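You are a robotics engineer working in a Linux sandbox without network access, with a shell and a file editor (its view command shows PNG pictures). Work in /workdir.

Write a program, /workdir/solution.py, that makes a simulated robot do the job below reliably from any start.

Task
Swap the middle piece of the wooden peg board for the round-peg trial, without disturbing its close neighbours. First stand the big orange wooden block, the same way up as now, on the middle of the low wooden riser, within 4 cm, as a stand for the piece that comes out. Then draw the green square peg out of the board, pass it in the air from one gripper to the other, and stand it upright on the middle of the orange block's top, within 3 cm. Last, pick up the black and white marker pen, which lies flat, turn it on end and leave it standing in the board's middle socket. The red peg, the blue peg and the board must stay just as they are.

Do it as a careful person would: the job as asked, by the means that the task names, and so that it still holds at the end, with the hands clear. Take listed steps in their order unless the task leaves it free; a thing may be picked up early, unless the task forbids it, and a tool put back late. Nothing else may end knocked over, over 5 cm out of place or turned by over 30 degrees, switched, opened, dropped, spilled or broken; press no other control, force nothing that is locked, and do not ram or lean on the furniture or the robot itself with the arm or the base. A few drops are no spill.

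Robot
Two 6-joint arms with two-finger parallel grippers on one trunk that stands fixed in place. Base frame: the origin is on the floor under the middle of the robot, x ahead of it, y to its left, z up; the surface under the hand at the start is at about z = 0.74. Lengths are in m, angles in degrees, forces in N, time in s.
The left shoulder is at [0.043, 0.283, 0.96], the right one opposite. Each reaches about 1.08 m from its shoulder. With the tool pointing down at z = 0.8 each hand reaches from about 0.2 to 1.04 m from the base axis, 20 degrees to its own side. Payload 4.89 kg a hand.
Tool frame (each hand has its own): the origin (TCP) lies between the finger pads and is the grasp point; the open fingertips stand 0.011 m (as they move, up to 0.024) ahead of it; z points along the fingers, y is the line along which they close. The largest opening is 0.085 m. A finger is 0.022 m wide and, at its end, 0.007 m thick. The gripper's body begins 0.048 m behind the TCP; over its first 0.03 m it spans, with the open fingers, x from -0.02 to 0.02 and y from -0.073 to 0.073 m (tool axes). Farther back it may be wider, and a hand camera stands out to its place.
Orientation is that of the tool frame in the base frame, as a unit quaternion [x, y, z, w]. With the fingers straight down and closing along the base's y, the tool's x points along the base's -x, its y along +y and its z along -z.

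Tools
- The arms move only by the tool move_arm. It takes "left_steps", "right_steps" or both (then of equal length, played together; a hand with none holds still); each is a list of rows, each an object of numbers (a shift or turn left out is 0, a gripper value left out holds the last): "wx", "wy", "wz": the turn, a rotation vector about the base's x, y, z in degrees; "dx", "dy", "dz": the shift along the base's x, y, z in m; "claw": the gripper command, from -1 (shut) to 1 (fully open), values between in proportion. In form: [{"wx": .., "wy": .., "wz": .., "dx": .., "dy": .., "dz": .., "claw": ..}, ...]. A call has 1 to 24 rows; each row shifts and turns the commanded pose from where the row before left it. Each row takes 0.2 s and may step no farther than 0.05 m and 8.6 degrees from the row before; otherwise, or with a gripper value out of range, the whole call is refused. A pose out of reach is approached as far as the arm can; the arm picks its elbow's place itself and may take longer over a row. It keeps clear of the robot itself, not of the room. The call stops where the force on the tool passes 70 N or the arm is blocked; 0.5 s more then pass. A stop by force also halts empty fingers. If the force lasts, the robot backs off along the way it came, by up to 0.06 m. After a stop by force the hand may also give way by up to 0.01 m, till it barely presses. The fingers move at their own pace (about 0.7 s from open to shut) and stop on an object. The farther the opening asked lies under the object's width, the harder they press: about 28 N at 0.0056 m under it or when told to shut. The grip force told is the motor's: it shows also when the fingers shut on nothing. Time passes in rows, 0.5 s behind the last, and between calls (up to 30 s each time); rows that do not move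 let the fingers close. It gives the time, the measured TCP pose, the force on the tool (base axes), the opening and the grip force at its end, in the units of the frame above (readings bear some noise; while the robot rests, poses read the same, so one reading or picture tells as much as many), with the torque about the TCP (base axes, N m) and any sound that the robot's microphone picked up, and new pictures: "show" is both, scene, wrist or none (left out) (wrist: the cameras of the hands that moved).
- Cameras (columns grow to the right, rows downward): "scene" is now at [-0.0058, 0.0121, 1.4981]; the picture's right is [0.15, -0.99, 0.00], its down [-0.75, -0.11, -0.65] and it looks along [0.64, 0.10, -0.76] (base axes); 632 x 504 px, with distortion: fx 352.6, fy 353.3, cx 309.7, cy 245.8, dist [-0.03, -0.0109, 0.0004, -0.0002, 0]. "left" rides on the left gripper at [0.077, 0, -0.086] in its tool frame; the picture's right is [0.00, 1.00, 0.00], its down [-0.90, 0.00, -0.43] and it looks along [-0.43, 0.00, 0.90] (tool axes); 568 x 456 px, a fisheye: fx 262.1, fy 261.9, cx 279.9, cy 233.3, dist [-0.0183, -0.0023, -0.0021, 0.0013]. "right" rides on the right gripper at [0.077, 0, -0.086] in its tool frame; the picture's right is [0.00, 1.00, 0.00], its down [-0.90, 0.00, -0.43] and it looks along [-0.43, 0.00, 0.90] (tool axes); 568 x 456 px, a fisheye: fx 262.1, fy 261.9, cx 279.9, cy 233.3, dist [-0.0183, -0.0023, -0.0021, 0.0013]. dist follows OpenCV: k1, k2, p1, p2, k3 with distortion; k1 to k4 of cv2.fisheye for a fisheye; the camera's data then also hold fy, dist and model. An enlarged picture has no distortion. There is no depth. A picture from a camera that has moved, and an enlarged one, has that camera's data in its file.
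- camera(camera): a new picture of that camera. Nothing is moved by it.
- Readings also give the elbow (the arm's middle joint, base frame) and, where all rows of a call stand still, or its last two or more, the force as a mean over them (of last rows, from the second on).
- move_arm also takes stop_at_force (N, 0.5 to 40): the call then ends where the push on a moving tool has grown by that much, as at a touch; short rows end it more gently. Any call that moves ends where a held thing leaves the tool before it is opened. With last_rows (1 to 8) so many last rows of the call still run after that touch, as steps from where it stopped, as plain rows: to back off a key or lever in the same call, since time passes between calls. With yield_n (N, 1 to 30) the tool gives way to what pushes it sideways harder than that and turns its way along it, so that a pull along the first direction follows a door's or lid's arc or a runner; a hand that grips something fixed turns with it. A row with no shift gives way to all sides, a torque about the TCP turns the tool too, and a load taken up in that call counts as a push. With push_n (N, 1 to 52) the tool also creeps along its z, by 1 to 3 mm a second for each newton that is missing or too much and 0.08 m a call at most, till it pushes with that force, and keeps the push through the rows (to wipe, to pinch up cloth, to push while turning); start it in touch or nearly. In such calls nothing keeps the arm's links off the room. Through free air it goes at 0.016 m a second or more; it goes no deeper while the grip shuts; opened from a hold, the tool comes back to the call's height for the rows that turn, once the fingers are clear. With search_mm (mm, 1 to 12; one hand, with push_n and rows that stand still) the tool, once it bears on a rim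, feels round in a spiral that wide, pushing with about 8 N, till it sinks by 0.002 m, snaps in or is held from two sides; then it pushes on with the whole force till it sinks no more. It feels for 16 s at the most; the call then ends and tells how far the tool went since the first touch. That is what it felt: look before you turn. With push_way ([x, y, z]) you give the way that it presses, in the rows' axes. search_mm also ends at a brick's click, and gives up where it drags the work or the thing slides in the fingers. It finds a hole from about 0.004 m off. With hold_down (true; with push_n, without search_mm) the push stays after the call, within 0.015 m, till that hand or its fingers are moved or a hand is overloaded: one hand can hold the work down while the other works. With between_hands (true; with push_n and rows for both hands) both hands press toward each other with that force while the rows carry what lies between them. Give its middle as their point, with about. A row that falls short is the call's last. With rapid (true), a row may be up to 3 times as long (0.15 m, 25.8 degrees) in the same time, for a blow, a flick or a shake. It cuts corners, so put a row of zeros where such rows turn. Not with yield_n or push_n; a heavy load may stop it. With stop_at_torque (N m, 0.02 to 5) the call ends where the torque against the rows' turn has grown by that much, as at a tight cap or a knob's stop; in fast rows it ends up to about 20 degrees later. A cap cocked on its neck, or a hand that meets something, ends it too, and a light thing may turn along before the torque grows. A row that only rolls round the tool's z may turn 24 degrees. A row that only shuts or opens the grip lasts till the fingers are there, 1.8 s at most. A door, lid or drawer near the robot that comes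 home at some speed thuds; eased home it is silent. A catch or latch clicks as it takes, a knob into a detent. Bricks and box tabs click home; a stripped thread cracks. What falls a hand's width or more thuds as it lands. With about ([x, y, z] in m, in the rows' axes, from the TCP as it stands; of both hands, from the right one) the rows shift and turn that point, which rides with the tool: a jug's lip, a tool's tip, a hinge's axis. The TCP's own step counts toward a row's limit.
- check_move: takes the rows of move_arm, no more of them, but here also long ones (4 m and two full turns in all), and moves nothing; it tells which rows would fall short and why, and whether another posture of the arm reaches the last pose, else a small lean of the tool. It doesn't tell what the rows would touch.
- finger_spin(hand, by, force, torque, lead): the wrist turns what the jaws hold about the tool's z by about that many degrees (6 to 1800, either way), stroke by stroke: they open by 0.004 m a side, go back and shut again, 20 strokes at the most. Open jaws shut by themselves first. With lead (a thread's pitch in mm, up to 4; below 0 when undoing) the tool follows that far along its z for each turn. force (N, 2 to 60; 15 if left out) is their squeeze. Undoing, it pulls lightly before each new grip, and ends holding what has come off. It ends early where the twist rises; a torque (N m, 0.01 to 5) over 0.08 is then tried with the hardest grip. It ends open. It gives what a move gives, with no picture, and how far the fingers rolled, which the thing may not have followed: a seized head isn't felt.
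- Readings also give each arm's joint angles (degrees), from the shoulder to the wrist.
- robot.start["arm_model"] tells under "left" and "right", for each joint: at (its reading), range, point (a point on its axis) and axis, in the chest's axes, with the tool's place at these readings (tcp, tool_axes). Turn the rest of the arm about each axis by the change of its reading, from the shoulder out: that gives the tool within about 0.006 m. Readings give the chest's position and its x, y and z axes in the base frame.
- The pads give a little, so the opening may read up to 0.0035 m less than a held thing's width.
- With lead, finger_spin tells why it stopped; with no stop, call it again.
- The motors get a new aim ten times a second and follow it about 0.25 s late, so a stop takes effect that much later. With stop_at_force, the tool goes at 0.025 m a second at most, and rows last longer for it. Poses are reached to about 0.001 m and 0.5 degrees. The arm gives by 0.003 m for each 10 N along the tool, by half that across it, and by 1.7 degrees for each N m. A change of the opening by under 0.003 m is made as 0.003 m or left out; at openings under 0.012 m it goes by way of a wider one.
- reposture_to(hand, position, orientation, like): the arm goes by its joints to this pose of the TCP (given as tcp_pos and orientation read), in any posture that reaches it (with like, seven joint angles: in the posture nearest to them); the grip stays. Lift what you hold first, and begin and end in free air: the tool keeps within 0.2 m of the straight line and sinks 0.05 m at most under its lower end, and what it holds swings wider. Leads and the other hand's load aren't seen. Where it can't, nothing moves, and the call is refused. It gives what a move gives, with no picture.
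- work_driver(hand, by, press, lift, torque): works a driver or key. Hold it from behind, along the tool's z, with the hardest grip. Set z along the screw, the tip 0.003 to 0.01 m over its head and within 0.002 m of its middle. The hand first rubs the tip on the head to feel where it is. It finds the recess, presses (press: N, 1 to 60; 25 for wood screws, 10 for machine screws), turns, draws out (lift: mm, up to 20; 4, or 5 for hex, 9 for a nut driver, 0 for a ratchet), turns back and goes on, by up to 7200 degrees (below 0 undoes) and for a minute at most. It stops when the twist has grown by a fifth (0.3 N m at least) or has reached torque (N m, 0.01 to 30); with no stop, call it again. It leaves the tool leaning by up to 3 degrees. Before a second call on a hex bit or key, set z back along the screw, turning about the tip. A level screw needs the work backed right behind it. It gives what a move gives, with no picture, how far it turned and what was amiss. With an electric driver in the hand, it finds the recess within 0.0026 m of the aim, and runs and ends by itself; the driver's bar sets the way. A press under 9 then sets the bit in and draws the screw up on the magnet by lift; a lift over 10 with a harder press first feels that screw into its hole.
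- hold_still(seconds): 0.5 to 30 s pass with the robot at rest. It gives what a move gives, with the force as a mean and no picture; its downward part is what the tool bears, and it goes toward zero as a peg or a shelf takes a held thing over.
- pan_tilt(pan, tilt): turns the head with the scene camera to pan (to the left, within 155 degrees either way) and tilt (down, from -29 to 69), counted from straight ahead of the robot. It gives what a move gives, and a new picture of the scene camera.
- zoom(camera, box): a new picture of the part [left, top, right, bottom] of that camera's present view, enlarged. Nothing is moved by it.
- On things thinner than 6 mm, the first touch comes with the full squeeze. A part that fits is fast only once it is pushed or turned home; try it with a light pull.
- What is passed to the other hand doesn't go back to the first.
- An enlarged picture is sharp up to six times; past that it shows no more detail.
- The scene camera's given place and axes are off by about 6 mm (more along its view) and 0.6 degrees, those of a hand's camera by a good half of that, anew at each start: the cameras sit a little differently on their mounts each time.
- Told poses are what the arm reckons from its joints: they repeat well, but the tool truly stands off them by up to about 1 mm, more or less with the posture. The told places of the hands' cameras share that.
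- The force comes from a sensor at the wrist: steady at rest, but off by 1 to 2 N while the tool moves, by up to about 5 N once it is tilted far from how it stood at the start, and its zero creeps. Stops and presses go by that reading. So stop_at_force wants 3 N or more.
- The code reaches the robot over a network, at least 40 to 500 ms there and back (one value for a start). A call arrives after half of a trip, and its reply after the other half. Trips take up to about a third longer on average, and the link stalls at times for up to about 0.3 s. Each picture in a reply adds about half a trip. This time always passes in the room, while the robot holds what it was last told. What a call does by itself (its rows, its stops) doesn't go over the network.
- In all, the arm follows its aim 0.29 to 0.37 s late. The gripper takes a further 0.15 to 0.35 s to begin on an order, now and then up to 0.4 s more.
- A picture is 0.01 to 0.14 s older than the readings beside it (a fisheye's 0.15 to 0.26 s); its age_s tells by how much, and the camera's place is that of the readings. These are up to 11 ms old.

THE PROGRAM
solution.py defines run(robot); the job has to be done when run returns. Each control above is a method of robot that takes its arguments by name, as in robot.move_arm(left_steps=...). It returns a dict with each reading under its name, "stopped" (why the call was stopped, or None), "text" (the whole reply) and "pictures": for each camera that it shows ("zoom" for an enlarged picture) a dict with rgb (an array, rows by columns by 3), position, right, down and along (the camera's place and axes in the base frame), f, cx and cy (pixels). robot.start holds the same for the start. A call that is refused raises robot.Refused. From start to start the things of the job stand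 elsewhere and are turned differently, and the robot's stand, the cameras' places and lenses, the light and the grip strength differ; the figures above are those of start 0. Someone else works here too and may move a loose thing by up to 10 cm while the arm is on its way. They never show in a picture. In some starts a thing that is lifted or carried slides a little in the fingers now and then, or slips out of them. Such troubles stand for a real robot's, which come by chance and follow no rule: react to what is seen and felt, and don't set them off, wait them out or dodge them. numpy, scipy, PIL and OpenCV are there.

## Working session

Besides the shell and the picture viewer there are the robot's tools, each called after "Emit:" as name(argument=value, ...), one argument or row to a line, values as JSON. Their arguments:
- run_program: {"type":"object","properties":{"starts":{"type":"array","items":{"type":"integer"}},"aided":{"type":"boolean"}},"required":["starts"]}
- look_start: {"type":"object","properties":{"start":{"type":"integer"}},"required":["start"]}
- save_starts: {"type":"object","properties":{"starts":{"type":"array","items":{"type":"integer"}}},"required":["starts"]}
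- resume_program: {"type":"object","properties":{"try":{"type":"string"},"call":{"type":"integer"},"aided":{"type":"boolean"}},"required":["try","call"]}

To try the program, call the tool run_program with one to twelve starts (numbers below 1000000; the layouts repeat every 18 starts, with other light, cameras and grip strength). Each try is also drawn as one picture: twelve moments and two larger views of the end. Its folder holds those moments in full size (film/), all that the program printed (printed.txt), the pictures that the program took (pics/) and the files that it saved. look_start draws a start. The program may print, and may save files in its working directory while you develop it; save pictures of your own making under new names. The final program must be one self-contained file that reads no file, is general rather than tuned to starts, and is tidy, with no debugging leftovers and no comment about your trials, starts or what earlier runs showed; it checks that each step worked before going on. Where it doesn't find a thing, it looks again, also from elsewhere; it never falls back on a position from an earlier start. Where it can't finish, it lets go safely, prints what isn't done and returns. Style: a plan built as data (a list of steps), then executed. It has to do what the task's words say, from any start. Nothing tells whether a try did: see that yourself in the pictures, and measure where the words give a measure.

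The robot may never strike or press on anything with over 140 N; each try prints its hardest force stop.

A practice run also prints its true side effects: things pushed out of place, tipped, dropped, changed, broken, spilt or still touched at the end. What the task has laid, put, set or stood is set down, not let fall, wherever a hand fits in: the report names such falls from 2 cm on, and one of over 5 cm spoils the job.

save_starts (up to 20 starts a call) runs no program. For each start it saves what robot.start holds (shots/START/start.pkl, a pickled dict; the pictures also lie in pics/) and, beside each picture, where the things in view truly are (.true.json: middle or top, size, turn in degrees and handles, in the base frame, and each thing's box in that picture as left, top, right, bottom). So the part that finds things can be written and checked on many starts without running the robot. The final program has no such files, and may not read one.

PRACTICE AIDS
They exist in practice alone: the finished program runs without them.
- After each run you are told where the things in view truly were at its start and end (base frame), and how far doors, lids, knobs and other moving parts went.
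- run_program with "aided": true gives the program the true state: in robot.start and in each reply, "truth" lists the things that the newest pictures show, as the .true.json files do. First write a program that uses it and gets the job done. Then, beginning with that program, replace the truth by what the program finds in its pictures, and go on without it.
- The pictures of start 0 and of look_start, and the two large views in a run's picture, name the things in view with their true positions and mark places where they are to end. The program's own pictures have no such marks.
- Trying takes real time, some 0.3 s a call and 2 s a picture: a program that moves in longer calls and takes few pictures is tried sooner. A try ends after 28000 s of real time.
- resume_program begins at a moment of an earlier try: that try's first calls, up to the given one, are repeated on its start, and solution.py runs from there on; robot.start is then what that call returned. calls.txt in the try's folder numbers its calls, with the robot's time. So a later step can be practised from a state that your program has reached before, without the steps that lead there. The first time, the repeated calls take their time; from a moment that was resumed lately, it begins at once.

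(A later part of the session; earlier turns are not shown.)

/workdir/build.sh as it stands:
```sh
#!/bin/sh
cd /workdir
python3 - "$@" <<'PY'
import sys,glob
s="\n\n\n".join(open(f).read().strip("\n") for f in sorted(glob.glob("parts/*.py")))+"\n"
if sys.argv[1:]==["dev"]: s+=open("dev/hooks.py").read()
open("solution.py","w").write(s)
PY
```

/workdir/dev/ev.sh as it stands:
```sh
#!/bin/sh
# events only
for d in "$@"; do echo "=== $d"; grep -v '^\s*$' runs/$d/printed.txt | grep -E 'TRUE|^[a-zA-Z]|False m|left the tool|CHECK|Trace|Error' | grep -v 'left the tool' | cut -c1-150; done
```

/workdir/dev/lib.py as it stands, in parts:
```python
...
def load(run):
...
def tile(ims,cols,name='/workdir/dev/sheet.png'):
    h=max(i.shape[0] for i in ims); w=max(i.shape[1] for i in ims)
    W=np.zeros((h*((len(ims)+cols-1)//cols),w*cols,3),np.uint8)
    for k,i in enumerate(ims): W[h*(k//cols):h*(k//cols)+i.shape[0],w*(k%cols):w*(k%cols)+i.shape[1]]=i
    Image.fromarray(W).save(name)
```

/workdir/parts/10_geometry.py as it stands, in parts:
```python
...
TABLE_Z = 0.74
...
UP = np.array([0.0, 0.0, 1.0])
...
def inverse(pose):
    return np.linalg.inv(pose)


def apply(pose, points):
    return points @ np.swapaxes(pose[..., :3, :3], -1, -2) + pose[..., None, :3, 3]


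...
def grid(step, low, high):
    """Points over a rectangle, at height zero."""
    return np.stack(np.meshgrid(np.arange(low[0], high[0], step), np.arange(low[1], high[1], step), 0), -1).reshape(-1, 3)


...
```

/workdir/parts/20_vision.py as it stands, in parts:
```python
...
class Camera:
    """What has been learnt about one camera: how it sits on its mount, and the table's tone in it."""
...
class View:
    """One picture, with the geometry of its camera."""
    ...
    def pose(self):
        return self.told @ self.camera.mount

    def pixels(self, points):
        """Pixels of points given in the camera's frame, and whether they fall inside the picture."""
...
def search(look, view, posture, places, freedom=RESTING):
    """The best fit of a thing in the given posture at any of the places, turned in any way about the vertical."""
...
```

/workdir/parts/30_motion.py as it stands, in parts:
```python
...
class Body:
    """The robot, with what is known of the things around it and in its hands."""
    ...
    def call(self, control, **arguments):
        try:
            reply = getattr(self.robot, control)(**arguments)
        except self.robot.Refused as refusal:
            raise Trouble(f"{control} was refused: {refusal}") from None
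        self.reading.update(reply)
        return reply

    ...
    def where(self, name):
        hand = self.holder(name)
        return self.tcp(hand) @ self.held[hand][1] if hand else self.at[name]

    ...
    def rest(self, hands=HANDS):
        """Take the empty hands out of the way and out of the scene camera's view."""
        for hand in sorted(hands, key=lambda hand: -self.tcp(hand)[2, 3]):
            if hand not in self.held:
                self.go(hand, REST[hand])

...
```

Emit:
run_program(
  starts=[14,15,16,17,5,6,2,7,0,13],
  aided=true,
)

```text
start 14: the program ran to its end; ended at 439 s after 239 calls; force stops 0; side effects: none; picture: runs/009_start14/film.png
truly, at the start (base frame, m): wooden block middle [0.472, -0.012, 0.786], turned -71.0 degrees; wooden riser top [0.946, 0.006, 0.813], turned -90.0 degrees; green square peg middle [0.63, 0.144, 0.794], turned -90.0 degrees; marker pen middle [0.347, 0.316, 0.749], turned 59.0 degrees; middle peg socket top [0.63, 0.144, 0.752], turned -90.0 degrees; red square peg middle [0.63, 0.214, 0.794], turned -90.0 degrees; blue square peg middle [0.63, 0.074, 0.794], turned -90.0 degrees; peg board middle [0.63, 0.144, 0.761], turned -90.0 degrees; loose 5 mm hex key middle [0.775, 0.521, 0.742], turned -65.0 degrees; dark hex key middle [0.716, 0.653, 0.741], turned 15.0 degrees
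truly, at the end (base frame, m): wooden block middle [0.946, 0.008, 0.859], turned 50.0 degrees; wooden riser top [0.946, 0.006, 0.813], turned -90.0 degrees; green square peg middle [0.95, 0.007, 0.948], turned -29.0 degrees; marker pen middle [0.629, 0.145, 0.819], turned -95.0 degrees; middle peg socket top [0.63, 0.144, 0.752], turned -90.0 degrees; red square peg middle [0.63, 0.214, 0.794], turned -90.0 degrees; blue square peg middle [0.63, 0.074, 0.794], turned -90.0 degrees; thin hex key middle [0.525, 0.74, 0.741], turned 97.0 degrees

start 15: the program ran to its end; ended at 349 s after 193 calls; force stops 0; side effects: none; picture: runs/009_start15/film.png
truly, at the start (base frame, m): wooden block middle [0.439, 0.244, 0.786], turned 13.0 degrees; wooden riser top [0.996, 0.052, 0.813], turned -90.0 degrees; green square peg middle [0.68, 0.191, 0.794], turned -90.0 degrees; marker pen middle [0.442, 0.575, 0.749], turned 42.0 degrees; middle peg socket top [0.68, 0.191, 0.752], turned -90.0 degrees; red square peg middle [0.68, 0.261, 0.794], turned -90.0 degrees; blue square peg middle [0.68, 0.121, 0.794], turned -90.0 degrees; thin hex key middle [0.575, 0.64, 0.741], turned 97.0 degrees; dark hex key middle [0.766, 0.553, 0.741], turned 15.0 degrees
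truly, at the end (base frame, m): wooden block middle [0.997, 0.052, 0.859], turned 130.0 degrees; wooden riser top [0.996, 0.052, 0.813], turned -90.0 degrees; green square peg middle [0.997, 0.052, 0.948], turned -49.0 degrees; marker pen middle [0.678, 0.191, 0.819], turned -86.0 degrees; middle peg socket top [0.68, 0.191, 0.752], turned -90.0 degrees; red square peg middle [0.68, 0.261, 0.794], turned -90.0 degrees; blue square peg middle [0.68, 0.121, 0.794], turned -90.0 degrees

start 16: the program ran to its end; ended at 493 s after 253 calls; force stops 0; side effects: none; picture: runs/009_start16/film.png
truly, at the start (base frame, m): wooden block middle [0.389, 0.054, 0.786], turned 13.0 degrees; wooden riser top [0.946, -0.138, 0.813], turned -90.0 degrees; green square peg middle [0.63, 0.001, 0.794], turned -90.0 degrees; marker pen middle [0.525, 0.183, 0.749], turned 151.0 degrees; middle peg socket top [0.63, 0.001, 0.752], turned -90.0 degrees; red square peg middle [0.63, 0.071, 0.794], turned -90.0 degrees; blue square peg middle [0.63, -0.069, 0.794], turned -90.0 degrees; thin hex key middle [0.525, 0.49, 0.741], turned 97.0 degrees; dark hex key middle [0.716, 0.403, 0.741], turned 15.0 degrees; loose 5 mm hex key middle [0.775, 0.271, 0.742], turned -65.0 degrees; peg board middle [0.63, 0.001, 0.761], turned -90.0 degrees
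truly, at the end (base frame, m): wooden block middle [0.949, -0.138, 0.859], turned 50.0 degrees; wooden riser top [0.946, -0.138, 0.813], turned -90.0 degrees; green square peg middle [0.949, -0.138, 0.948], turned -30.0 degrees; marker pen middle [0.632, 0.002, 0.819], turned 95.0 degrees; middle peg socket top [0.63, 0.001, 0.752], turned -90.0 degrees; red square peg middle [0.63, 0.071, 0.794], turned -90.0 degrees; blue square peg middle [0.63, -0.069, 0.794], turned -90.0 degrees; wooden cube middle [0.61, 0.81, 0.765], turned -78.0 degrees
truly, parts that move: socket screw turns from 0 (shut) to 270 (open) degrees: 0 at the start, 0 to 0 on the way, 0 at the end

start 17: the program ran to its end; ended at 304 s after 184 calls; force stops 0; side effects: none; picture: runs/009_start17/film.png
truly, at the start (base frame, m): wooden block middle [0.439, 0.254, 0.786], turned 13.0 degrees; wooden riser top [0.996, 0.062, 0.813], turned -90.0 degrees; green square peg middle [0.68, 0.201, 0.794], turned -90.0 degrees; marker pen middle [0.534, 0.413, 0.749], turned -111.0 degrees; middle peg socket top [0.68, 0.201, 0.752], turned -90.0 degrees; red square peg middle [0.68, 0.271, 0.794], turned -90.0 degrees; blue square peg middle [0.68, 0.131, 0.794], turned -90.0 degrees; peg board middle [0.68, 0.201, 0.761], turned -90.0 degrees
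truly, at the end (base frame, m): wooden block middle [0.997, 0.063, 0.859], turned 130.0 degrees; wooden riser top [0.996, 0.062, 0.813], turned -90.0 degrees; green square peg middle [0.998, 0.063, 0.948], turned -40.0 degrees; marker pen middle [0.679, 0.201, 0.819], turned -84.0 degrees; middle peg socket top [0.68, 0.201, 0.752], turned -90.0 degrees; red square peg middle [0.68, 0.271, 0.794], turned -90.0 degrees; blue square peg middle [0.68, 0.131, 0.794], turned -90.0 degrees; thin hex key middle [0.575, 0.74, 0.741], turned 97.0 degrees

start 5: the program ran to its end; ended at 337 s after 200 calls; force stops 0; side effects: none; picture: runs/009_start5/film.png
truly, at the start (base frame, m): wooden block middle [0.316, -0.05, 0.786], turned 57.0 degrees; wooden riser top [0.815, -0.138, 0.813], turned -90.0 degrees; green square peg middle [0.499, 0.0, 0.794], turned -90.0 degrees; marker pen middle [0.369, 0.351, 0.749], turned -110.0 degrees; middle peg socket top [0.499, 0.0, 0.752], turned -90.0 degrees; red square peg middle [0.499, 0.07, 0.794], turned -90.0 degrees; blue square peg middle [0.499, -0.07, 0.794], turned -90.0 degrees; wooden riser middle [0.815, -0.138, 0.776], turned -90.0 degrees; peg board middle [0.499, 0.0, 0.761], turned -90.0 degrees; loose 5 mm hex key middle [0.725, 0.421, 0.742], turned -65.0 degrees
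truly, at the end (base frame, m): wooden block middle [0.818, -0.14, 0.859], turned -20.0 degrees; wooden riser top [0.815, -0.138, 0.813], turned -90.0 degrees; green square peg middle [0.821, -0.14, 0.948], turned -31.0 degrees; marker pen middle [0.499, 0.0, 0.819], turned -95.0 degrees; middle peg socket top [0.499, 0.0, 0.752], turned -90.0 degrees; red square peg middle [0.499, 0.07, 0.794], turned -90.0 degrees; blue square peg middle [0.499, -0.07, 0.794], turned -90.0 degrees; dark hex key middle [0.666, 0.553, 0.741], turned 15.0 degrees

start 6: the program ran to its end; ended at 337 s after 181 calls; force stops 0; side effects: none; picture: runs/009_start6/film.png
truly, at the start (base frame, m): wooden block middle [0.354, -0.042, 0.786], turned 61.0 degrees; wooden riser top [0.946, -0.168, 0.813], turned -90.0 degrees; green square peg middle [0.63, -0.03, 0.794], turned -90.0 degrees; marker pen middle [0.425, 0.209, 0.749], turned 125.0 degrees; middle peg socket top [0.63, -0.03, 0.752], turned -90.0 degrees; red square peg middle [0.63, 0.04, 0.794], turned -90.0 degrees; blue square peg middle [0.63, -0.1, 0.794], turned -90.0 degrees; peg board middle [0.63, -0.03, 0.761], turned -90.0 degrees; loose 5 mm hex key middle [0.775, 0.321, 0.742], turned -65.0 degrees; dark hex key middle [0.716, 0.453, 0.741], turned 15.0 degrees; 4 mm hex key middle [0.878, 0.343, 0.749], turned -101.0 degrees
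truly, at the end (base frame, m): wooden block middle [0.948, -0.167, 0.859], turned -140.0 degrees; wooden riser top [0.946, -0.168, 0.813], turned -90.0 degrees; green square peg middle [0.95, -0.167, 0.948], turned -150.0 degrees; marker pen middle [0.632, -0.03, 0.819], turned 94.0 degrees; middle peg socket top [0.63, -0.03, 0.752], turned -90.0 degrees; red square peg middle [0.63, 0.04, 0.794], turned -90.0 degrees; blue square peg middle [0.63, -0.1, 0.794], turned -90.0 degrees; thin hex key middle [0.525, 0.54, 0.741], turned 97.0 degrees; socket screw middle [0.71, 0.72, 0.779], turned to 0.0 degrees (shut 0.0, open 270.0)
truly, parts that move: socket screw turns from 0 (shut) to 270 (open) degrees: 0 at the start, 0 to 0 on the way, 0 at the end

start 2: the program ran to its end; ended at 365 s after 199 calls; force stops 0; side effects: none; picture: runs/009_start2/film.png
truly, at the start (base frame, m): wooden block middle [0.375, -0.136, 0.786], turned 78.0 degrees; wooden riser top [0.908, -0.238, 0.813], turned -90.0 degrees; green square peg middle [0.592, -0.1, 0.794], turned -90.0 degrees; marker pen middle [0.626, 0.212, 0.749], turned -101.0 degrees; middle peg socket top [0.592, -0.1, 0.752], turned -90.0 degrees; red square peg middle [0.592, -0.03, 0.794], turned -90.0 degrees; blue square peg middle [0.592, -0.17, 0.794], turned -90.0 degrees; loose 5 mm hex key middle [0.775, 0.321, 0.742], turned -65.0 degrees; dark hex key middle [0.716, 0.453, 0.741], turned 15.0 degrees; 4 mm hex key middle [0.878, 0.343, 0.749], turned -101.0 degrees; 6 mm hex key middle [0.882, 0.344, 0.749], turned -101.0 degrees; 7 mm hex key middle [0.886, 0.35, 0.746], turned -101.0 degrees; hex key holder middle [0.924, 0.36, 0.755], turned -101.0 degrees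; 8 mm hex key middle [0.893, 0.361, 0.747], turned -101.0 degrees; peg board middle [0.592, -0.1, 0.761], turned -90.0 degrees
truly, at the end (base frame, m): wooden block middle [0.908, -0.238, 0.859], turned 120.0 degrees; wooden riser top [0.908, -0.238, 0.813], turned -90.0 degrees; green square peg middle [0.912, -0.241, 0.948], turned -170.0 degrees; marker pen middle [0.592, -0.1, 0.819], turned -68.0 degrees; middle peg socket top [0.592, -0.1, 0.752], turned -90.0 degrees; red square peg middle [0.592, -0.03, 0.794], turned -90.0 degrees; blue square peg middle [0.592, -0.17, 0.794], turned -90.0 degrees; thin hex key middle [0.525, 0.54, 0.741], turned 97.0 degrees
truly, parts that move: socket screw turns from 0 (shut) to 270 (open) degrees: 0 at the start, 0 to 0 on the way, 0 at the end

start 7: the program ran to its end; ended at 395 s after 182 calls; force stops 0; side effects: none; picture: runs/009_start7/film.png
truly, at the start (base frame, m): wooden block middle [0.439, 0.232, 0.786], turned 13.0 degrees; wooden riser top [0.996, 0.04, 0.813], turned -90.0 degrees; green square peg middle [0.68, 0.179, 0.794], turned -90.0 degrees; marker pen middle [0.409, 0.489, 0.749], turned 159.0 degrees; middle peg socket top [0.68, 0.179, 0.752], turned -90.0 degrees; red square peg middle [0.68, 0.249, 0.794], turned -90.0 degrees; blue square peg middle [0.68, 0.109, 0.794], turned -90.0 degrees; thin hex key middle [0.575, 0.64, 0.741], turned 97.0 degrees; dark hex key middle [0.766, 0.553, 0.741], turned 15.0 degrees; peg board middle [0.68, 0.179, 0.761], turned -90.0 degrees
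truly, at the end (base frame, m): wooden block middle [0.997, 0.04, 0.859], turned 130.0 degrees; wooden riser top [0.996, 0.04, 0.813], turned -90.0 degrees; green square peg middle [0.997, 0.04, 0.948], turned -49.0 degrees; marker pen middle [0.68, 0.179, 0.819], turned -94.0 degrees; middle peg socket top [0.68, 0.179, 0.752], turned -90.0 degrees; red square peg middle [0.68, 0.249, 0.794], turned -90.0 degrees; blue square peg middle [0.68, 0.109, 0.794], turned -90.0 degrees

start 0: the program ran to its end; ended at 421 s after 231 calls; force stops 0; side effects: none; picture: runs/009_start0/film.png
truly, at the start (base frame, m): wooden block middle [0.386, -0.149, 0.786], turned -52.0 degrees; wooden riser top [0.821, -0.188, 0.813], turned -90.0 degrees; green square peg middle [0.505, -0.05, 0.794], turned -90.0 degrees; marker pen middle [0.561, 0.401, 0.749], turned -84.0 degrees; middle peg socket top [0.505, -0.05, 0.752], turned -90.0 degrees; red square peg middle [0.505, 0.02, 0.794], turned -90.0 degrees; blue square peg middle [0.505, -0.12, 0.794], turned -90.0 degrees; wooden riser middle [0.821, -0.188, 0.776], turned -90.0 degrees; peg board middle [0.505, -0.05, 0.761], turned -90.0 degrees; loose 5 mm hex key middle [0.725, 0.371, 0.742], turned -65.0 degrees
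truly, at the end (base frame, m): wooden block middle [0.82, -0.187, 0.859], turned -30.0 degrees; green square peg middle [0.82, -0.188, 0.948], turned 150.0 degrees; marker pen middle [0.504, -0.05, 0.819], turned -86.0 degrees; middle peg socket top [0.505, -0.05, 0.752], turned -90.0 degrees; red square peg middle [0.505, 0.02, 0.794], turned -90.0 degrees; blue square peg middle [0.505, -0.12, 0.794], turned -90.0 degrees; thin hex key middle [0.475, 0.59, 0.741], turned 97.0 degrees; dark hex key middle [0.666, 0.503, 0.741], turned 15.0 degrees
truly, parts that move: socket screw turns from 0 (shut) to 270 (open) degrees: 0 at the start, 0 to 0 on the way, 0 at the end

start 13: the program ran to its end; ended at 457 s after 263 calls; force stops 0; side effects: none; picture: runs/009_start13/film.png
truly, at the start (base frame, m): wooden block middle [0.345, -0.042, 0.786], turned 94.0 degrees; wooden riser top [0.996, -0.096, 0.813], turned -90.0 degrees; green square peg middle [0.68, 0.042, 0.794], turned -90.0 degrees; marker pen middle [0.556, 0.454, 0.749], turned 12.0 degrees; middle peg socket top [0.68, 0.042, 0.752], turned -90.0 degrees; red square peg middle [0.68, 0.112, 0.794], turned -90.0 degrees; blue square peg middle [0.68, -0.028, 0.794], turned -90.0 degrees; peg board middle [0.68, 0.042, 0.761], turned -90.0 degrees; dark hex key middle [0.766, 0.453, 0.741], turned 15.0 degrees; thin hex key middle [0.575, 0.54, 0.741], turned 97.0 degrees; loose 5 mm hex key middle [0.825, 0.321, 0.742], turned -65.0 degrees
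truly, at the end (base frame, m): wooden block middle [0.996, -0.095, 0.859], turned -141.0 degrees; wooden riser top [0.996, -0.096, 0.813], turned -90.0 degrees; green square peg middle [0.996, -0.095, 0.948], turned 120.0 degrees; marker pen middle [0.679, 0.042, 0.819], turned -85.0 degrees; middle peg socket top [0.68, 0.042, 0.752], turned -90.0 degrees; red square peg middle [0.68, 0.112, 0.794], turned -90.0 degrees; blue square peg middle [0.68, -0.028, 0.794], turned -90.0 degrees; thin hex key middle [0.575, 0.54, 0.741], turned 97.0 degrees
truly, parts that move: socket screw turns from 0 (shut) to 270 (open) degrees: 0 at the start, 0 to 0 on the way, 0 at the end
```

```bash
cd /workdir; dev/ev.sh $(cd runs; ls -d 009_*); cat > dev/weak.py <<'PY'
# lowest matches and largest errors in the logs
import sys,re,glob,collections
D=collections.defaultdict(list)
for pat in sys.argv[1:]:
  for f in sorted(glob.glob(f'/workdir/runs/{pat}/printed.txt')):
    for l in open(f):
        m=re.match(r'\s*([\d.]+) (spot|check_grip|still_there) (.*) m ([\d./]*)',l)
        if not m: continue
        w=m[3].split(); n=w[1] if m[2]=='check_grip' else w[0]
        e=re.search(r'err \[(.*?)\]',l); e=max(abs(float(x)) for x in e[1].split()) if e else 0
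        ms=[float(x) for x in m[4].split('/') if x]
        D[m[2],n].append((max(ms) if ms else 0,e,f.split('/')[-2][-2:]+'@'+m[1]))
for k,v in sorted(D.items()):
    print(k,len(v),'low m',[(a,c) for a,b,c in sorted(v)[:4]],'big err',[(b,c) for a,b,c in sorted(v,key=lambda x:-x[1])[:3]])
PY
python3 dev/weak.py '009_*'
```

```text
=== 009_start0
pick up the orange block: the block slid in the fingers
 174.7   TRUE SLIDE block in right [ 0. -0. 22.] -> [ 3. -1. 52.] tilt 0 z 0.859 put/carry
 236.8   TRUE SLIDE green in right [-7. -0. 38.] -> [  7. -17. 135.] tilt 0 z 0.782 hand_over
pass the peg to the other gripper: the green slipped out of the right hand
The job is done.
=== 009_start13
 191.5   TRUE SLIDE green in left [-8.  0. 38.] -> [-24. -41. 104.] tilt 0 z 0.782 hand_over
pass the peg to the other gripper: the green slipped out of the left hand
draw the green peg out of the board: the green slid in the fingers
 386.5   TRUE SLIDE pen in left [-5. -1. 22.] -> [-11.  26.  88.] tilt 0 z 0.749 put/carry
stand the pen in the middle socket: the pen slipped out of the left hand
The job is done.
=== 009_start14
draw the green peg out of the board: the right arm fell short of its path (stopped in row 7 (right hand): the arm was blocked (forearm on something ou
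draw the green peg out of the board: the right arm fell short of its path (stopped in row 3 (right hand): the arm was blocked (forearm on something ou
draw the green peg out of the board: the right arm fell short of its path (stopped in row 3 (right hand): the arm was blocked (forearm on something ou
draw the green peg out of the board: the right arm fell short of its path (stopped in row 4 (right hand): the arm was blocked (forearm on something ou
draw the green peg out of the board: the right arm fell short of its path (stopped in row 4 (right hand): the arm was blocked; the commanded pose is n
draw the green peg out of the board: the right arm fell short of its path (stopped in row 4 (right hand): the arm was blocked; the commanded pose is n
draw the green peg out of the board: the right arm fell short of its path (stopped in row 3 (right hand): the arm was blocked (forearm on something ou
pass the peg to the other gripper: the right arm fell short of its path (stopped in row 5 (right hand): the arm was blocked (forearm on something outs
pick up the marker pen: the right arm fell short of its path (stopped in row 3 (right hand): the arm was blocked; the commanded pose is now the measur
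pick up the marker pen: the right arm fell short of its path (stopped in row 3 (right hand): the arm was blocked; the commanded pose is now the measur
pick up the marker pen: the right arm fell short of its path (stopped in row 4 (right hand): the arm was blocked (forearm on something outside); the c
The job is done.
=== 009_start15
 285.1   TRUE MOVE pen [0.442 0.575 0.749] -> [0.388 0.564 0.749] tilt 0 pick/aim
 286.2 still_there pen False m 0.07
The job is done.
=== 009_start16
 116.8   TRUE MOVE block [0.389 0.054 0.786] -> [ 0.339 -0.007  0.786] tilt 0 pick/aim
 118.0 still_there block False m 0.01
 161.7   TRUE SLIDE block in right [-14.   0.  30.] -> [ -4. -14. 107.] tilt 0 z 0.786 put/carry
stand the block on the middle of the riser: the block slipped out of the right hand
draw the green peg out of the board: the green slid in the fingers
The job is done.
=== 009_start17
The job is done.
=== 009_start2
 284.0   TRUE MOVE pen [0.626 0.212 0.749] -> [0.661 0.175 0.749] tilt 17 pick/aim
 285.2 still_there pen False m 0.00
The job is done.
=== 009_start5
 115.3   TRUE SLIDE block in right [-1. -1. 21.] -> [-15.  55.  93.] tilt 0 z 0.786 put/carry
stand the block on the middle of the riser: the block slipped out of the right hand
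The job is done.
=== 009_start6
The job is done.
=== 009_start7
The job is done.
('check_grip', 'block') 32 low m [(0.43, '16@147.6'), (0.44, 't0@164.8'), (0.44, '16@154.7'), (0.47, 't5@160.8')] big err [(2.5, 't2@139.8'), (2.4, 't7@143.9'), (2.1, '16@225.4')]
('check_grip', 'green') 55 low m [(0.46, 't6@236.8'), (0.54, 't2@228.6'), (0.55, 't7@275.4'), (0.56, '15@230.0')] big err [(3.5, '13@270.9'), (3.2, '14@263.8'), (3.0, '13@226.8')]
('check_grip', 'pen') 23 low m [(0.34, '16@452.1'), (0.36, '15@312.1'), (0.39, 't2@331.9'), (0.4, '17@270.9')] big err [(3.0, '16@452.1'), (2.5, 't2@331.9'), (2.4, '15@312.1')]
('spot', 'block') 38 low m [(0.75, '17@96.2'), (0.75, '15@108.8'), (0.78, '13@104.5'), (0.81, 't7@127.1')] big err [(14.8, '14@18.7'), (12.1, '13@17.0'), (11.6, 't6@18.3')]
('spot', 'board') 10 low m [(1.0, '15@8.9'), (1.0, '17@8.5'), (1.0, 't7@10.7'), (1.0, 't0@9.5')] big err [(14.2, '14@10.0'), (13.1, '13@8.7'), (12.8, 't6@9.5')]
('spot', 'green') 28 low m [(0.64, 't0@247.2'), (0.79, 't6@170.6'), (0.96, 't0@204.8'), (0.98, '16@305.2')] big err [(1.2, '16@305.2'), (1.1, '13@201.8'), (1.0, '16@318.5')]
('spot', 'pen') 37 low m [(0, 't7@317.7'), (0, '16@414.8'), (0, 't2@317.3'), (0, 't2@280.3')] big err [(39.8, 't2@290.0'), (2.8, 't2@88.4'), (2.8, 't2@263.0')]
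('spot', 'riser') 20 low m [(1.0, '13@14.9'), (1.0, '14@16.1'), (1.0, '15@14.2'), (1.0, '16@15.2')] big err [(10.3, 't5@13.9'), (7.5, 't0@14.9'), (2.9, 't5@82.0')]
('still_there', 'block') 14 low m [(0.01, '16@118.0'), (0.69, '13@108.5'), (0.69, '15@113.0'), (0.72, '16@136.6')] big err [(0, 't0@109.6'), (0, 't0@154.6'), (0, '13@108.5')]
('still_there', 'green') 14 low m [(0.82, '15@182.2'), (0.85, '16@323.6'), (0.88, '17@165.4'), (0.93, 't7@215.9')] big err [(0, 't0@221.2'), (0, 't0@265.8'), (0, '13@176.6')]
('still_there', 'pen') 13 low m [(0.0, 't2@285.2'), (0.07, '15@286.2'), (0.66, 't5@294.4'), (0.72, 't7@341.3')] big err [(0, 't0@375.8'), (0, '13@373.1'), (0, '13@415.4')]
```

```bash
cd /workdir && grep -v '^\s*$' runs/009_start14/printed.txt | sed -n '5,40p' | cut -c1-230; grep -n -i -m3 'blocked' runs/009_start14/calls.txt | cut -c1-300; head -3 runs/009_start14/calls.txt | cut -c1-300; ls runs/009_start14/film
```

```text
  93.9 spot pen True err [0.2 1.5 0.1] true tilt 0 m 0.43/0.39/0.90
 106.2 spot block True err [ 0.6  0.9 -0.1] true tilt 0 m 1.00/0.98
 106.2 choose_grip block right [  0.473  -0.011   0.824 109.583  -0.099 -35.933] False
 118.0 spot block True err [0.5 0.9 0. ] true tilt 0 m 0.88
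 122.8 still_there block True m 0.75
 129.7 grasp right block True 0.0552
 133.3 check_grip right block slid 0.6 lean 0.6 err [ 0.7  0.7 -0.7] true tilt 0 m 0.75
 133.3 choose_place block [   0.947    0.005    0.898 -130.488    0.516  -35.808]
 148.2 check_grip right block slid 0.8 lean 1.8 err [ 1.2 -1.1 -0.8] true tilt 0 m 0.76
 157.1   stopped: put stopped in row 12 (right hand): the force on the tool changed by as much as was asked; the
 169.6   stopped: pick stopped in row 7 (right hand): the arm was blocked (forearm on something outside); the com
draw the green peg out of the board: the right arm fell short of its path (stopped in row 7 (right hand): the arm was blocked (forearm on something outside); the commanded pose is now the measured one)
 173.8   stopped: back_off stopped in row 7 (right hand): the arm was blocked; the commanded pose is now the measured
 176.8   stopped: pick stopped in row 3 (right hand): the arm was blocked (forearm on something outside); the com
draw the green peg out of the board: the right arm fell short of its path (stopped in row 3 (right hand): the arm was blocked (forearm on something outside); the commanded pose is now the measured one)
 180.6   stopped: back_off stopped in row 3 (right hand): the arm was blocked (forearm on something outside); the com
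 183.7   stopped: pick stopped in row 3 (right hand): the arm was blocked (forearm on something outside); the com
draw the green peg out of the board: the right arm fell short of its path (stopped in row 3 (right hand): the arm was blocked (forearm on something outside); the commanded pose is now the measured one)
 187.4   stopped: back_off stopped in row 3 (right hand): the arm was blocked (forearm on something outside); the com
 191.4   stopped: pick stopped in row 4 (right hand): the arm was blocked (forearm on something outside); the com
draw the green peg out of the board: the right arm fell short of its path (stopped in row 4 (right hand): the arm was blocked (forearm on something outside); the commanded pose is now the measured one)
 195.2   stopped: back_off stopped in row 4 (right hand): the arm was blocked (forearm on something outside); the com
 199.3   stopped: pick stopped in row 4 (right hand): the arm was blocked; the commanded pose is now the measured
draw the green peg out of the board: the right arm fell short of its path (stopped in row 4 (right hand): the arm was blocked; the commanded pose is now the measured one)
 203.3   stopped: back_off stopped in row 5 (right hand): the arm was blocked; the commanded pose is now the measured
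 206.5   stopped: pick stopped in row 4 (right hand): the arm was blocked; the commanded pose is now the measured
draw the green peg out of the board: the right arm fell short of its path (stopped in row 4 (right hand): the arm was blocked; the commanded pose is now the measured one)
 209.6   stopped: back_off stopped in row 3 (right hand): the arm was blocked (forearm on something outside); the com
 213.3   stopped: pick stopped in row 3 (right hand): the arm was blocked (forearm on something outside); the com
draw the green peg out of the board: the right arm fell short of its path (stopped in row 3 (right hand): the arm was blocked (forearm on something outside); the commanded pose is now the measured one)
 216.6   stopped: back_off stopped in row 5 (right hand): the arm was blocked; the commanded pose is now the measured
 224.3 spot green True err [ 0.7 -0.2  0.3] true tilt 0 m 0.38/0.42/1.00
 224.3 choose_grip green right [  0.631   0.144   0.833 -90.007  -0.002 -32.001] False
 238.7 spot green True err [0.3 0.1 0.2] true tilt 0 m 0.67/0.22/1.00
 243.8 still_there green True m 1.00
 250.3 grasp right green True 0.0301
1 0.3 s check_move
2 3.1 s move_arm
3 3.4 s check_move
00_0s.png
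01_19s.png
02_46s.png
03_76s.png
04_104s.png
05_130s.png
06_157s.png
07_195s.png
08_237s.png
09_299s.png
10_365s.png
11_439s.png
```

View /workdir/runs/009_start14/film.png

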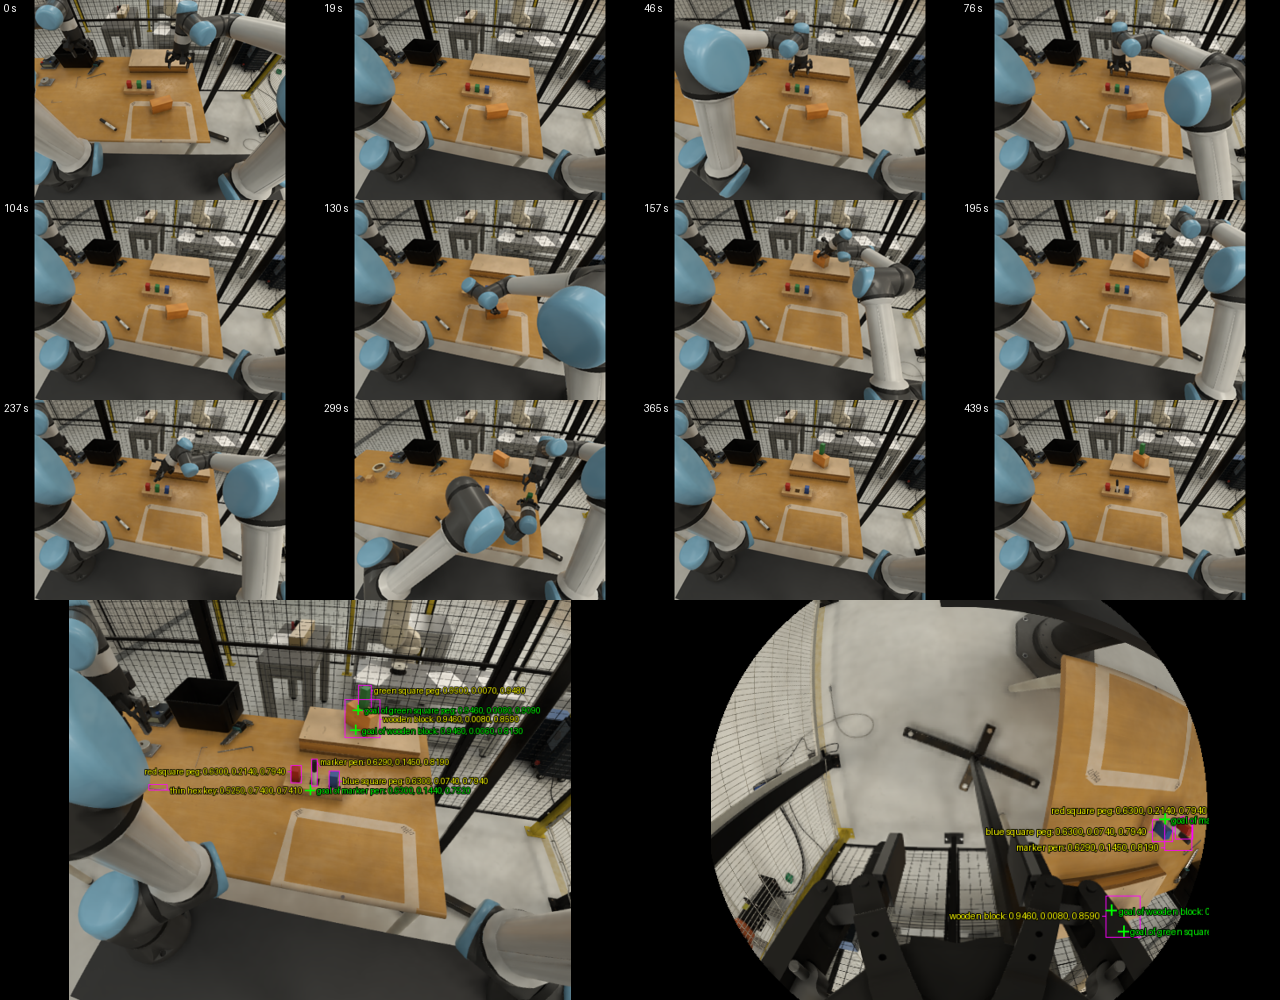

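```bash
cd /workdir && cp solution.py dev/solution_dev_009.py && cat parts/10_geometry.py parts/20_vision.py parts/30_motion.py > solution.py && cat >> solution.py <<'EOF'

import pickle
def run(robot):
    b=Body(robot); b.rest(); out=[]
    for pan,tilt in ((-40,25),(-40,-10),(-85,25),(10,15),(60,25),(-40,60)):
        out.append(b.call("pan_tilt",pan=pan,tilt=tilt)["pictures"]["scene"])
    out.append(b.call("camera",camera="right")["pictures"]["right"])
    pickle.dump(out,open("look.pkl","wb"))
EOF
```

```text
(no output)
```

Emit:
run_program(
  starts=[14],
  aided=true,
)

```text
start 14: the program ran to its end; ended at 21 s after 11 calls; force stops 0; side effects: none; picture: runs/010_start14/film.png
truly, at the start (base frame, m): wooden block middle [0.472, -0.012, 0.786], turned -71.0 degrees; wooden riser top [0.946, 0.006, 0.813], turned -90.0 degrees; green square peg middle [0.63, 0.144, 0.794], turned -90.0 degrees; marker pen middle [0.347, 0.316, 0.749], turned 59.0 degrees; middle peg socket top [0.63, 0.144, 0.752], turned -90.0 degrees; red square peg middle [0.63, 0.214, 0.794], turned -90.0 degrees; blue square peg middle [0.63, 0.074, 0.794], turned -90.0 degrees; peg board middle [0.63, 0.144, 0.761], turned -90.0 degrees; loose 5 mm hex key middle [0.775, 0.521, 0.742], turned -65.0 degrees; dark hex key middle [0.716, 0.653, 0.741], turned 15.0 degrees
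truly, at the end (base frame, m): wooden block middle [0.472, -0.012, 0.786], turned -71.0 degrees; wooden riser top [0.946, 0.006, 0.813], turned -90.0 degrees; green square peg middle [0.63, 0.144, 0.794], turned -90.0 degrees; marker pen middle [0.347, 0.316, 0.749], turned 59.0 degrees; middle peg socket top [0.63, 0.144, 0.752], turned -90.0 degrees; red square peg middle [0.63, 0.214, 0.794], turned -90.0 degrees; blue square peg middle [0.63, 0.074, 0.794], turned -90.0 degrees; thin hex key middle [0.525, 0.74, 0.741], turned 97.0 degrees
```

```bash
cd /workdir && ./build.sh dev && python3 - <<'PY'
exec(open('/workdir/dev/lib.py').read())
d=sorted(glob.glob('runs/*_start14'))[-1]; print(d)
o=pickle.load(open(d+'/look.pkl','rb'))
tile([p['rgb'] for p in o[:6]],3)
PY
```

```text
runs/010_start14
```

View /workdir/dev/sheet.png

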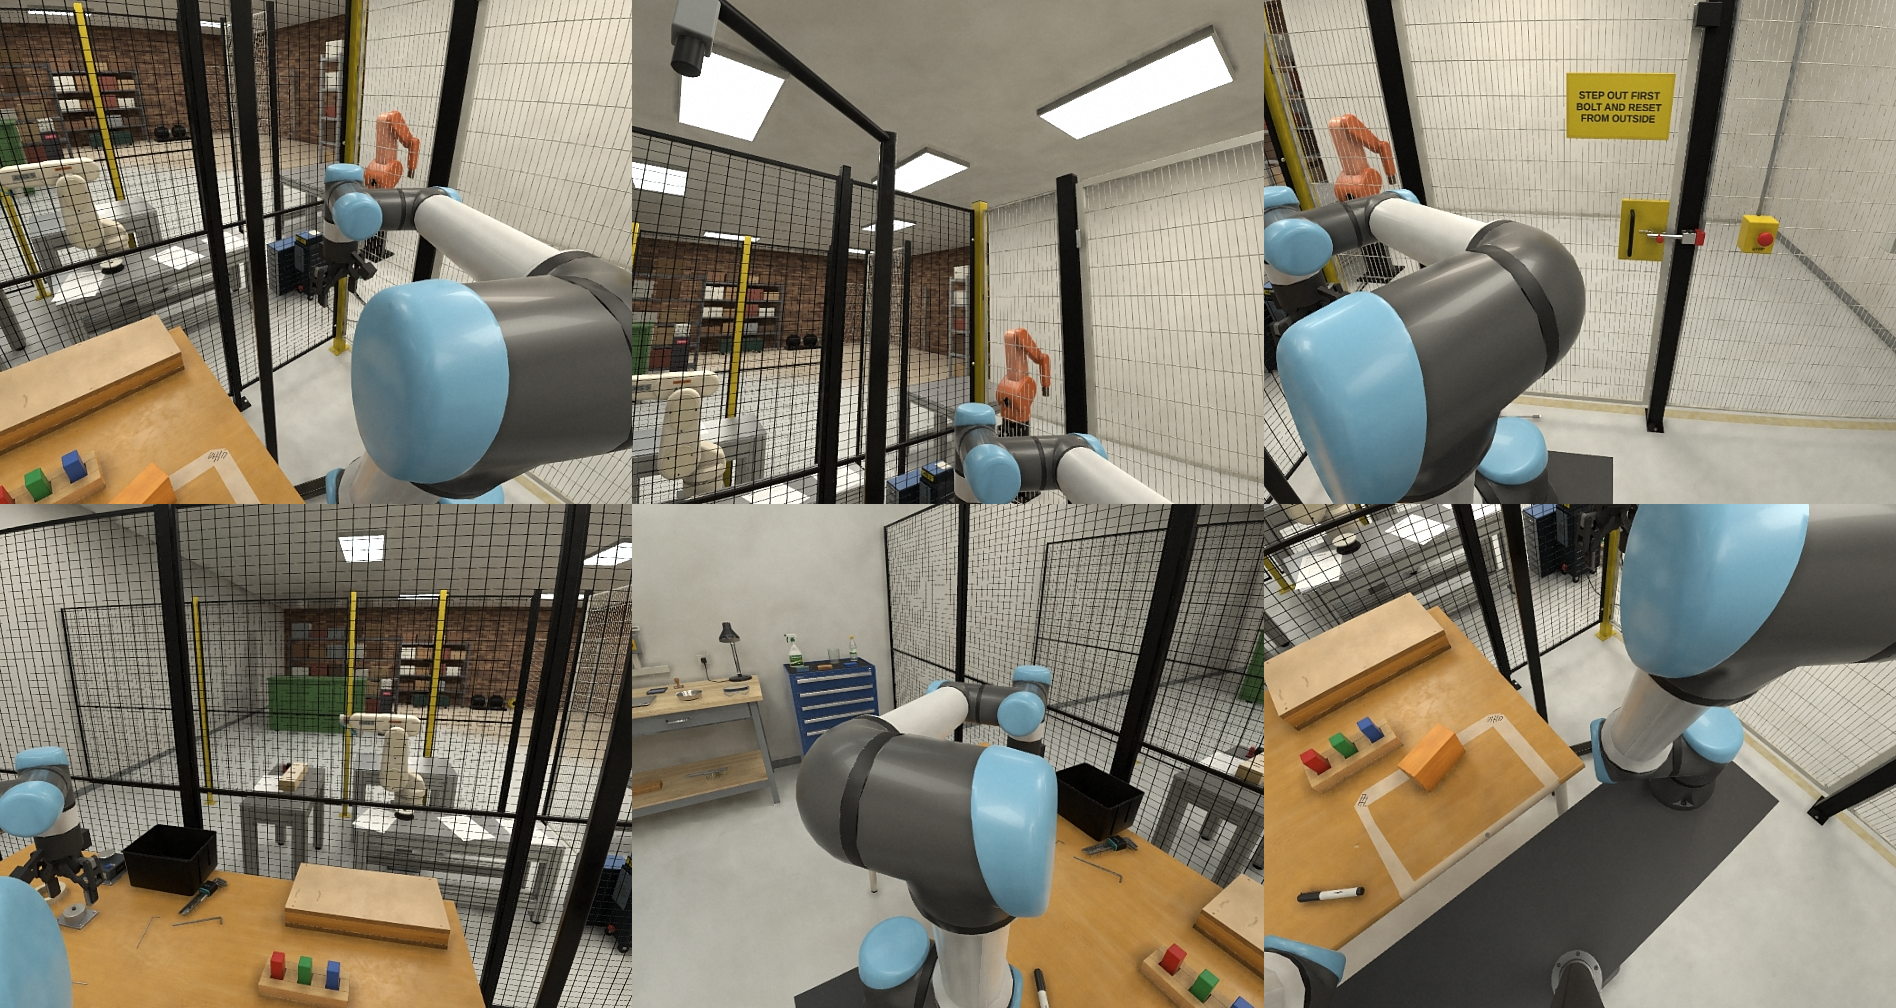

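```bash
cd /workdir && cat > dev/t_pole.py <<'PY'
exec(open('/workdir/dev/lib.py').read())
import json
o=pickle.load(open('runs/010_start14/look.pkl','rb'))
vs=[View(o[0],Camera('scene')),View(o[6],Camera('right'))]
print(o[6]['position'])
g=grid(0.004,(0.5,-0.7),(1.1,-0.25)); 
def dark(v,zs):
    pts=g[:,None]+np.outer(zs,UP); uv,seen=v.pixels(apply(inverse(v.pose()),pts)); ix=np.where(seen[...,None],np.rint(uv),0).astype(int)
    d=(v.rgb.max(2)<55)[ix[...,1],ix[...,0]]&seen; return d.sum(1)/np.maximum(seen.sum(1),5)
s=np.minimum(dark(vs[0],np.arange(.5,1.5,.03)),dark(vs[1],np.arange(.1,1.0,.03)))
b=g[s>=s.max()-.05]; print(s.max(),b.mean(0),b.min(0),b.max(0))
for i in range(18):
    st=pickle.load(open(f'shots/{i}/start.pkl','rb')); th=[]
    for c in ('scene','left','right'): th+=json.load(open(f'shots/{i}/pics/000_{c}.true.json'))['things']
    d={t['name']:t.get('centre',t.get('top')) for t in th}
    off=None
    for n,ref in (('thin hex key',(.525,.74)),('dark hex key',(.716,.653)),('loose 5 mm hex key',(.775,.521))):
        if n in d: off=np.array(d[n][:2])-ref
    print(i,off,'riser',d['wooden riser'][:2],'R',st['right_tcp_pos'],'L',st['left_tcp_pos'],st['head pan, tilt'])
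PY
python3 dev/t_pole.py
```

```text
[ 0.37 -0.52  1.19]
1.0 [ 0.95 -0.49  0.  ] [ 0.63 -0.55  0.  ] [ 1.1  -0.39  0.  ]
0 [-0.05 -0.15] riser [0.821, -0.188] R [0.6869, -0.3, 1.0441] L [0.5905, 0.2183, 1.1284] [8.6, 49.7]
1 [ 0.   -0.15] riser [0.915, -0.188] R [0.6124, -0.3596, 1.0559] L [0.6915, 0.269, 1.0473] [-12.2, 49.3]
2 [ 0.  -0.2] riser [0.908, -0.238] R [0.4803, -0.2884, 1.124] L [0.6568, 0.2223, 1.0303] [-3.6, 44.0]
3 [-0.05 -0.05] riser [0.896, 0.049] R [0.5589, -0.0463, 1.0361] L [0.5094, 0.5097, 1.0627] [15.2, 48.4]
4 [-0.05 -0.2 ] riser [0.896, -0.163] R [0.6728, -0.3976, 1.0445] L [0.6059, 0.1663, 1.0773] [1.4, 55.7]
5 [-0.05 -0.1 ] riser [0.815, -0.138] R [0.6264, -0.2143, 1.083] L [0.5034, 0.247, 1.0661] [-1.2, 47.6]
6 [ 0.  -0.2] riser [0.946, -0.168] R [0.6238, -0.3474, 1.066] L [0.5906, 0.2044, 1.0463] [2.7, 55.0]
7 [ 0.05 -0.1 ] riser [0.996, 0.04] R [0.4737, -0.0184, 1.0989] L [0.5049, 0.5084, 1.0678] [6.7, 45.1]
8 [ 0.05 -0.05] riser [0.996, 0.101] R [0.5608, -0.0092, 1.0708] L [0.5333, 0.5472, 1.0513] [23.8, 43.6]
9 None riser [0.874, -0.288] R [0.5216, -0.3089, 1.1071] L [0.5481, 0.1137, 1.1022] [0.3, 42.4]
10 None riser [0.946, -0.247] R [0.4832, -0.2845, 1.0991] L [0.5555, 0.0735, 1.0537] [5.5, 49.6]
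11 [-0.05 -0.3 ] riser [0.896, -0.22] R [0.5073, -0.2385, 1.1108] L [0.5481, 0.1191, 1.0443] [-10.0, 53.1]
12 [ 0.   -0.05] riser [0.946, 0.083] R [0.4728, -0.0331, 1.1084] L [0.5763, 0.5531, 1.0733] [15.9, 56.0]
13 [ 0.05 -0.2 ] riser [0.996, -0.096] R [0.5234, -0.2006, 1.039] L [0.6201, 0.3355, 1.0978] [-0.2, 52.0]
14 [0. 0.] riser [0.946, 0.006] R [0.5515, -0.1018, 1.0341] L [0.5936, 0.413, 1.0781] [-0.2, 52.1]
15 [ 0.05 -0.1 ] riser [0.996, 0.052] R [0.4744, -0.0123, 1.1066] L [0.4549, 0.4839, 1.038] [13.1, 52.3]
16 [ 0.   -0.25] riser [0.946, -0.138] R [0.5075, -0.2378, 1.068] L [0.5358, 0.289, 1.0313] [-15.6, 44.2]
17 None riser [0.996, 0.062] R [0.5562, -0.0675, 1.0985] L [0.4805, 0.3998, 1.1147] [18.5, 54.6]
```

```bash
cd /workdir && cat > dev/t_pole.py <<'PY'
exec(open('/workdir/dev/lib.py').read())
o=pickle.load(open('runs/010_start14/look.pkl','rb'))
vs=[View(o[0],Camera('scene')),View(o[6],Camera('right'))]
def onplane(v,px,z):
    g=grid(0.003,(-.2,-1.2),(1.5,0.5))+z*UP; uv,seen=v.pixels(apply(inverse(v.pose()),g)); d=np.linalg.norm(uv-px,axis=1)+1e3*~seen; return g[d.argmin()]
p=onplane(vs[1],(301,178),0); print('foot',p)
for px in ((183,327),(305,503)): print('table edge',onplane(vs[0],px,TABLE_Z))
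v5=View(o[5],Camera('scene'))
for px in ((320,263),(175,103),(0,450)): print('table corner',onplane(v5,px,TABLE_Z))
ims=[]
for v in vs:
    im=v.lens['rgb'].copy()
    for dy,c in((0,(255,0,0)),):
        uv,seen=v.pixels(apply(inverse(v.pose()),p+np.outer(np.arange(0,1.6,.05),UP)))
        for u in uv[seen]: cv2.circle(im,tuple(u.astype(int)),2,c,-1)
    ims.append(im)
tile(ims,2)
PY
python3 dev/t_pole.py
```

```text
foot [ 0.66 -0.42  0.  ]
table edge [ 1.05 -0.34  0.74]
table edge [ 0.3  -0.32  0.74]
table corner [ 0.24 -0.31  0.74]
table corner [ 1.04 -0.33  0.74]
table corner [0.33 0.46 0.74]
```

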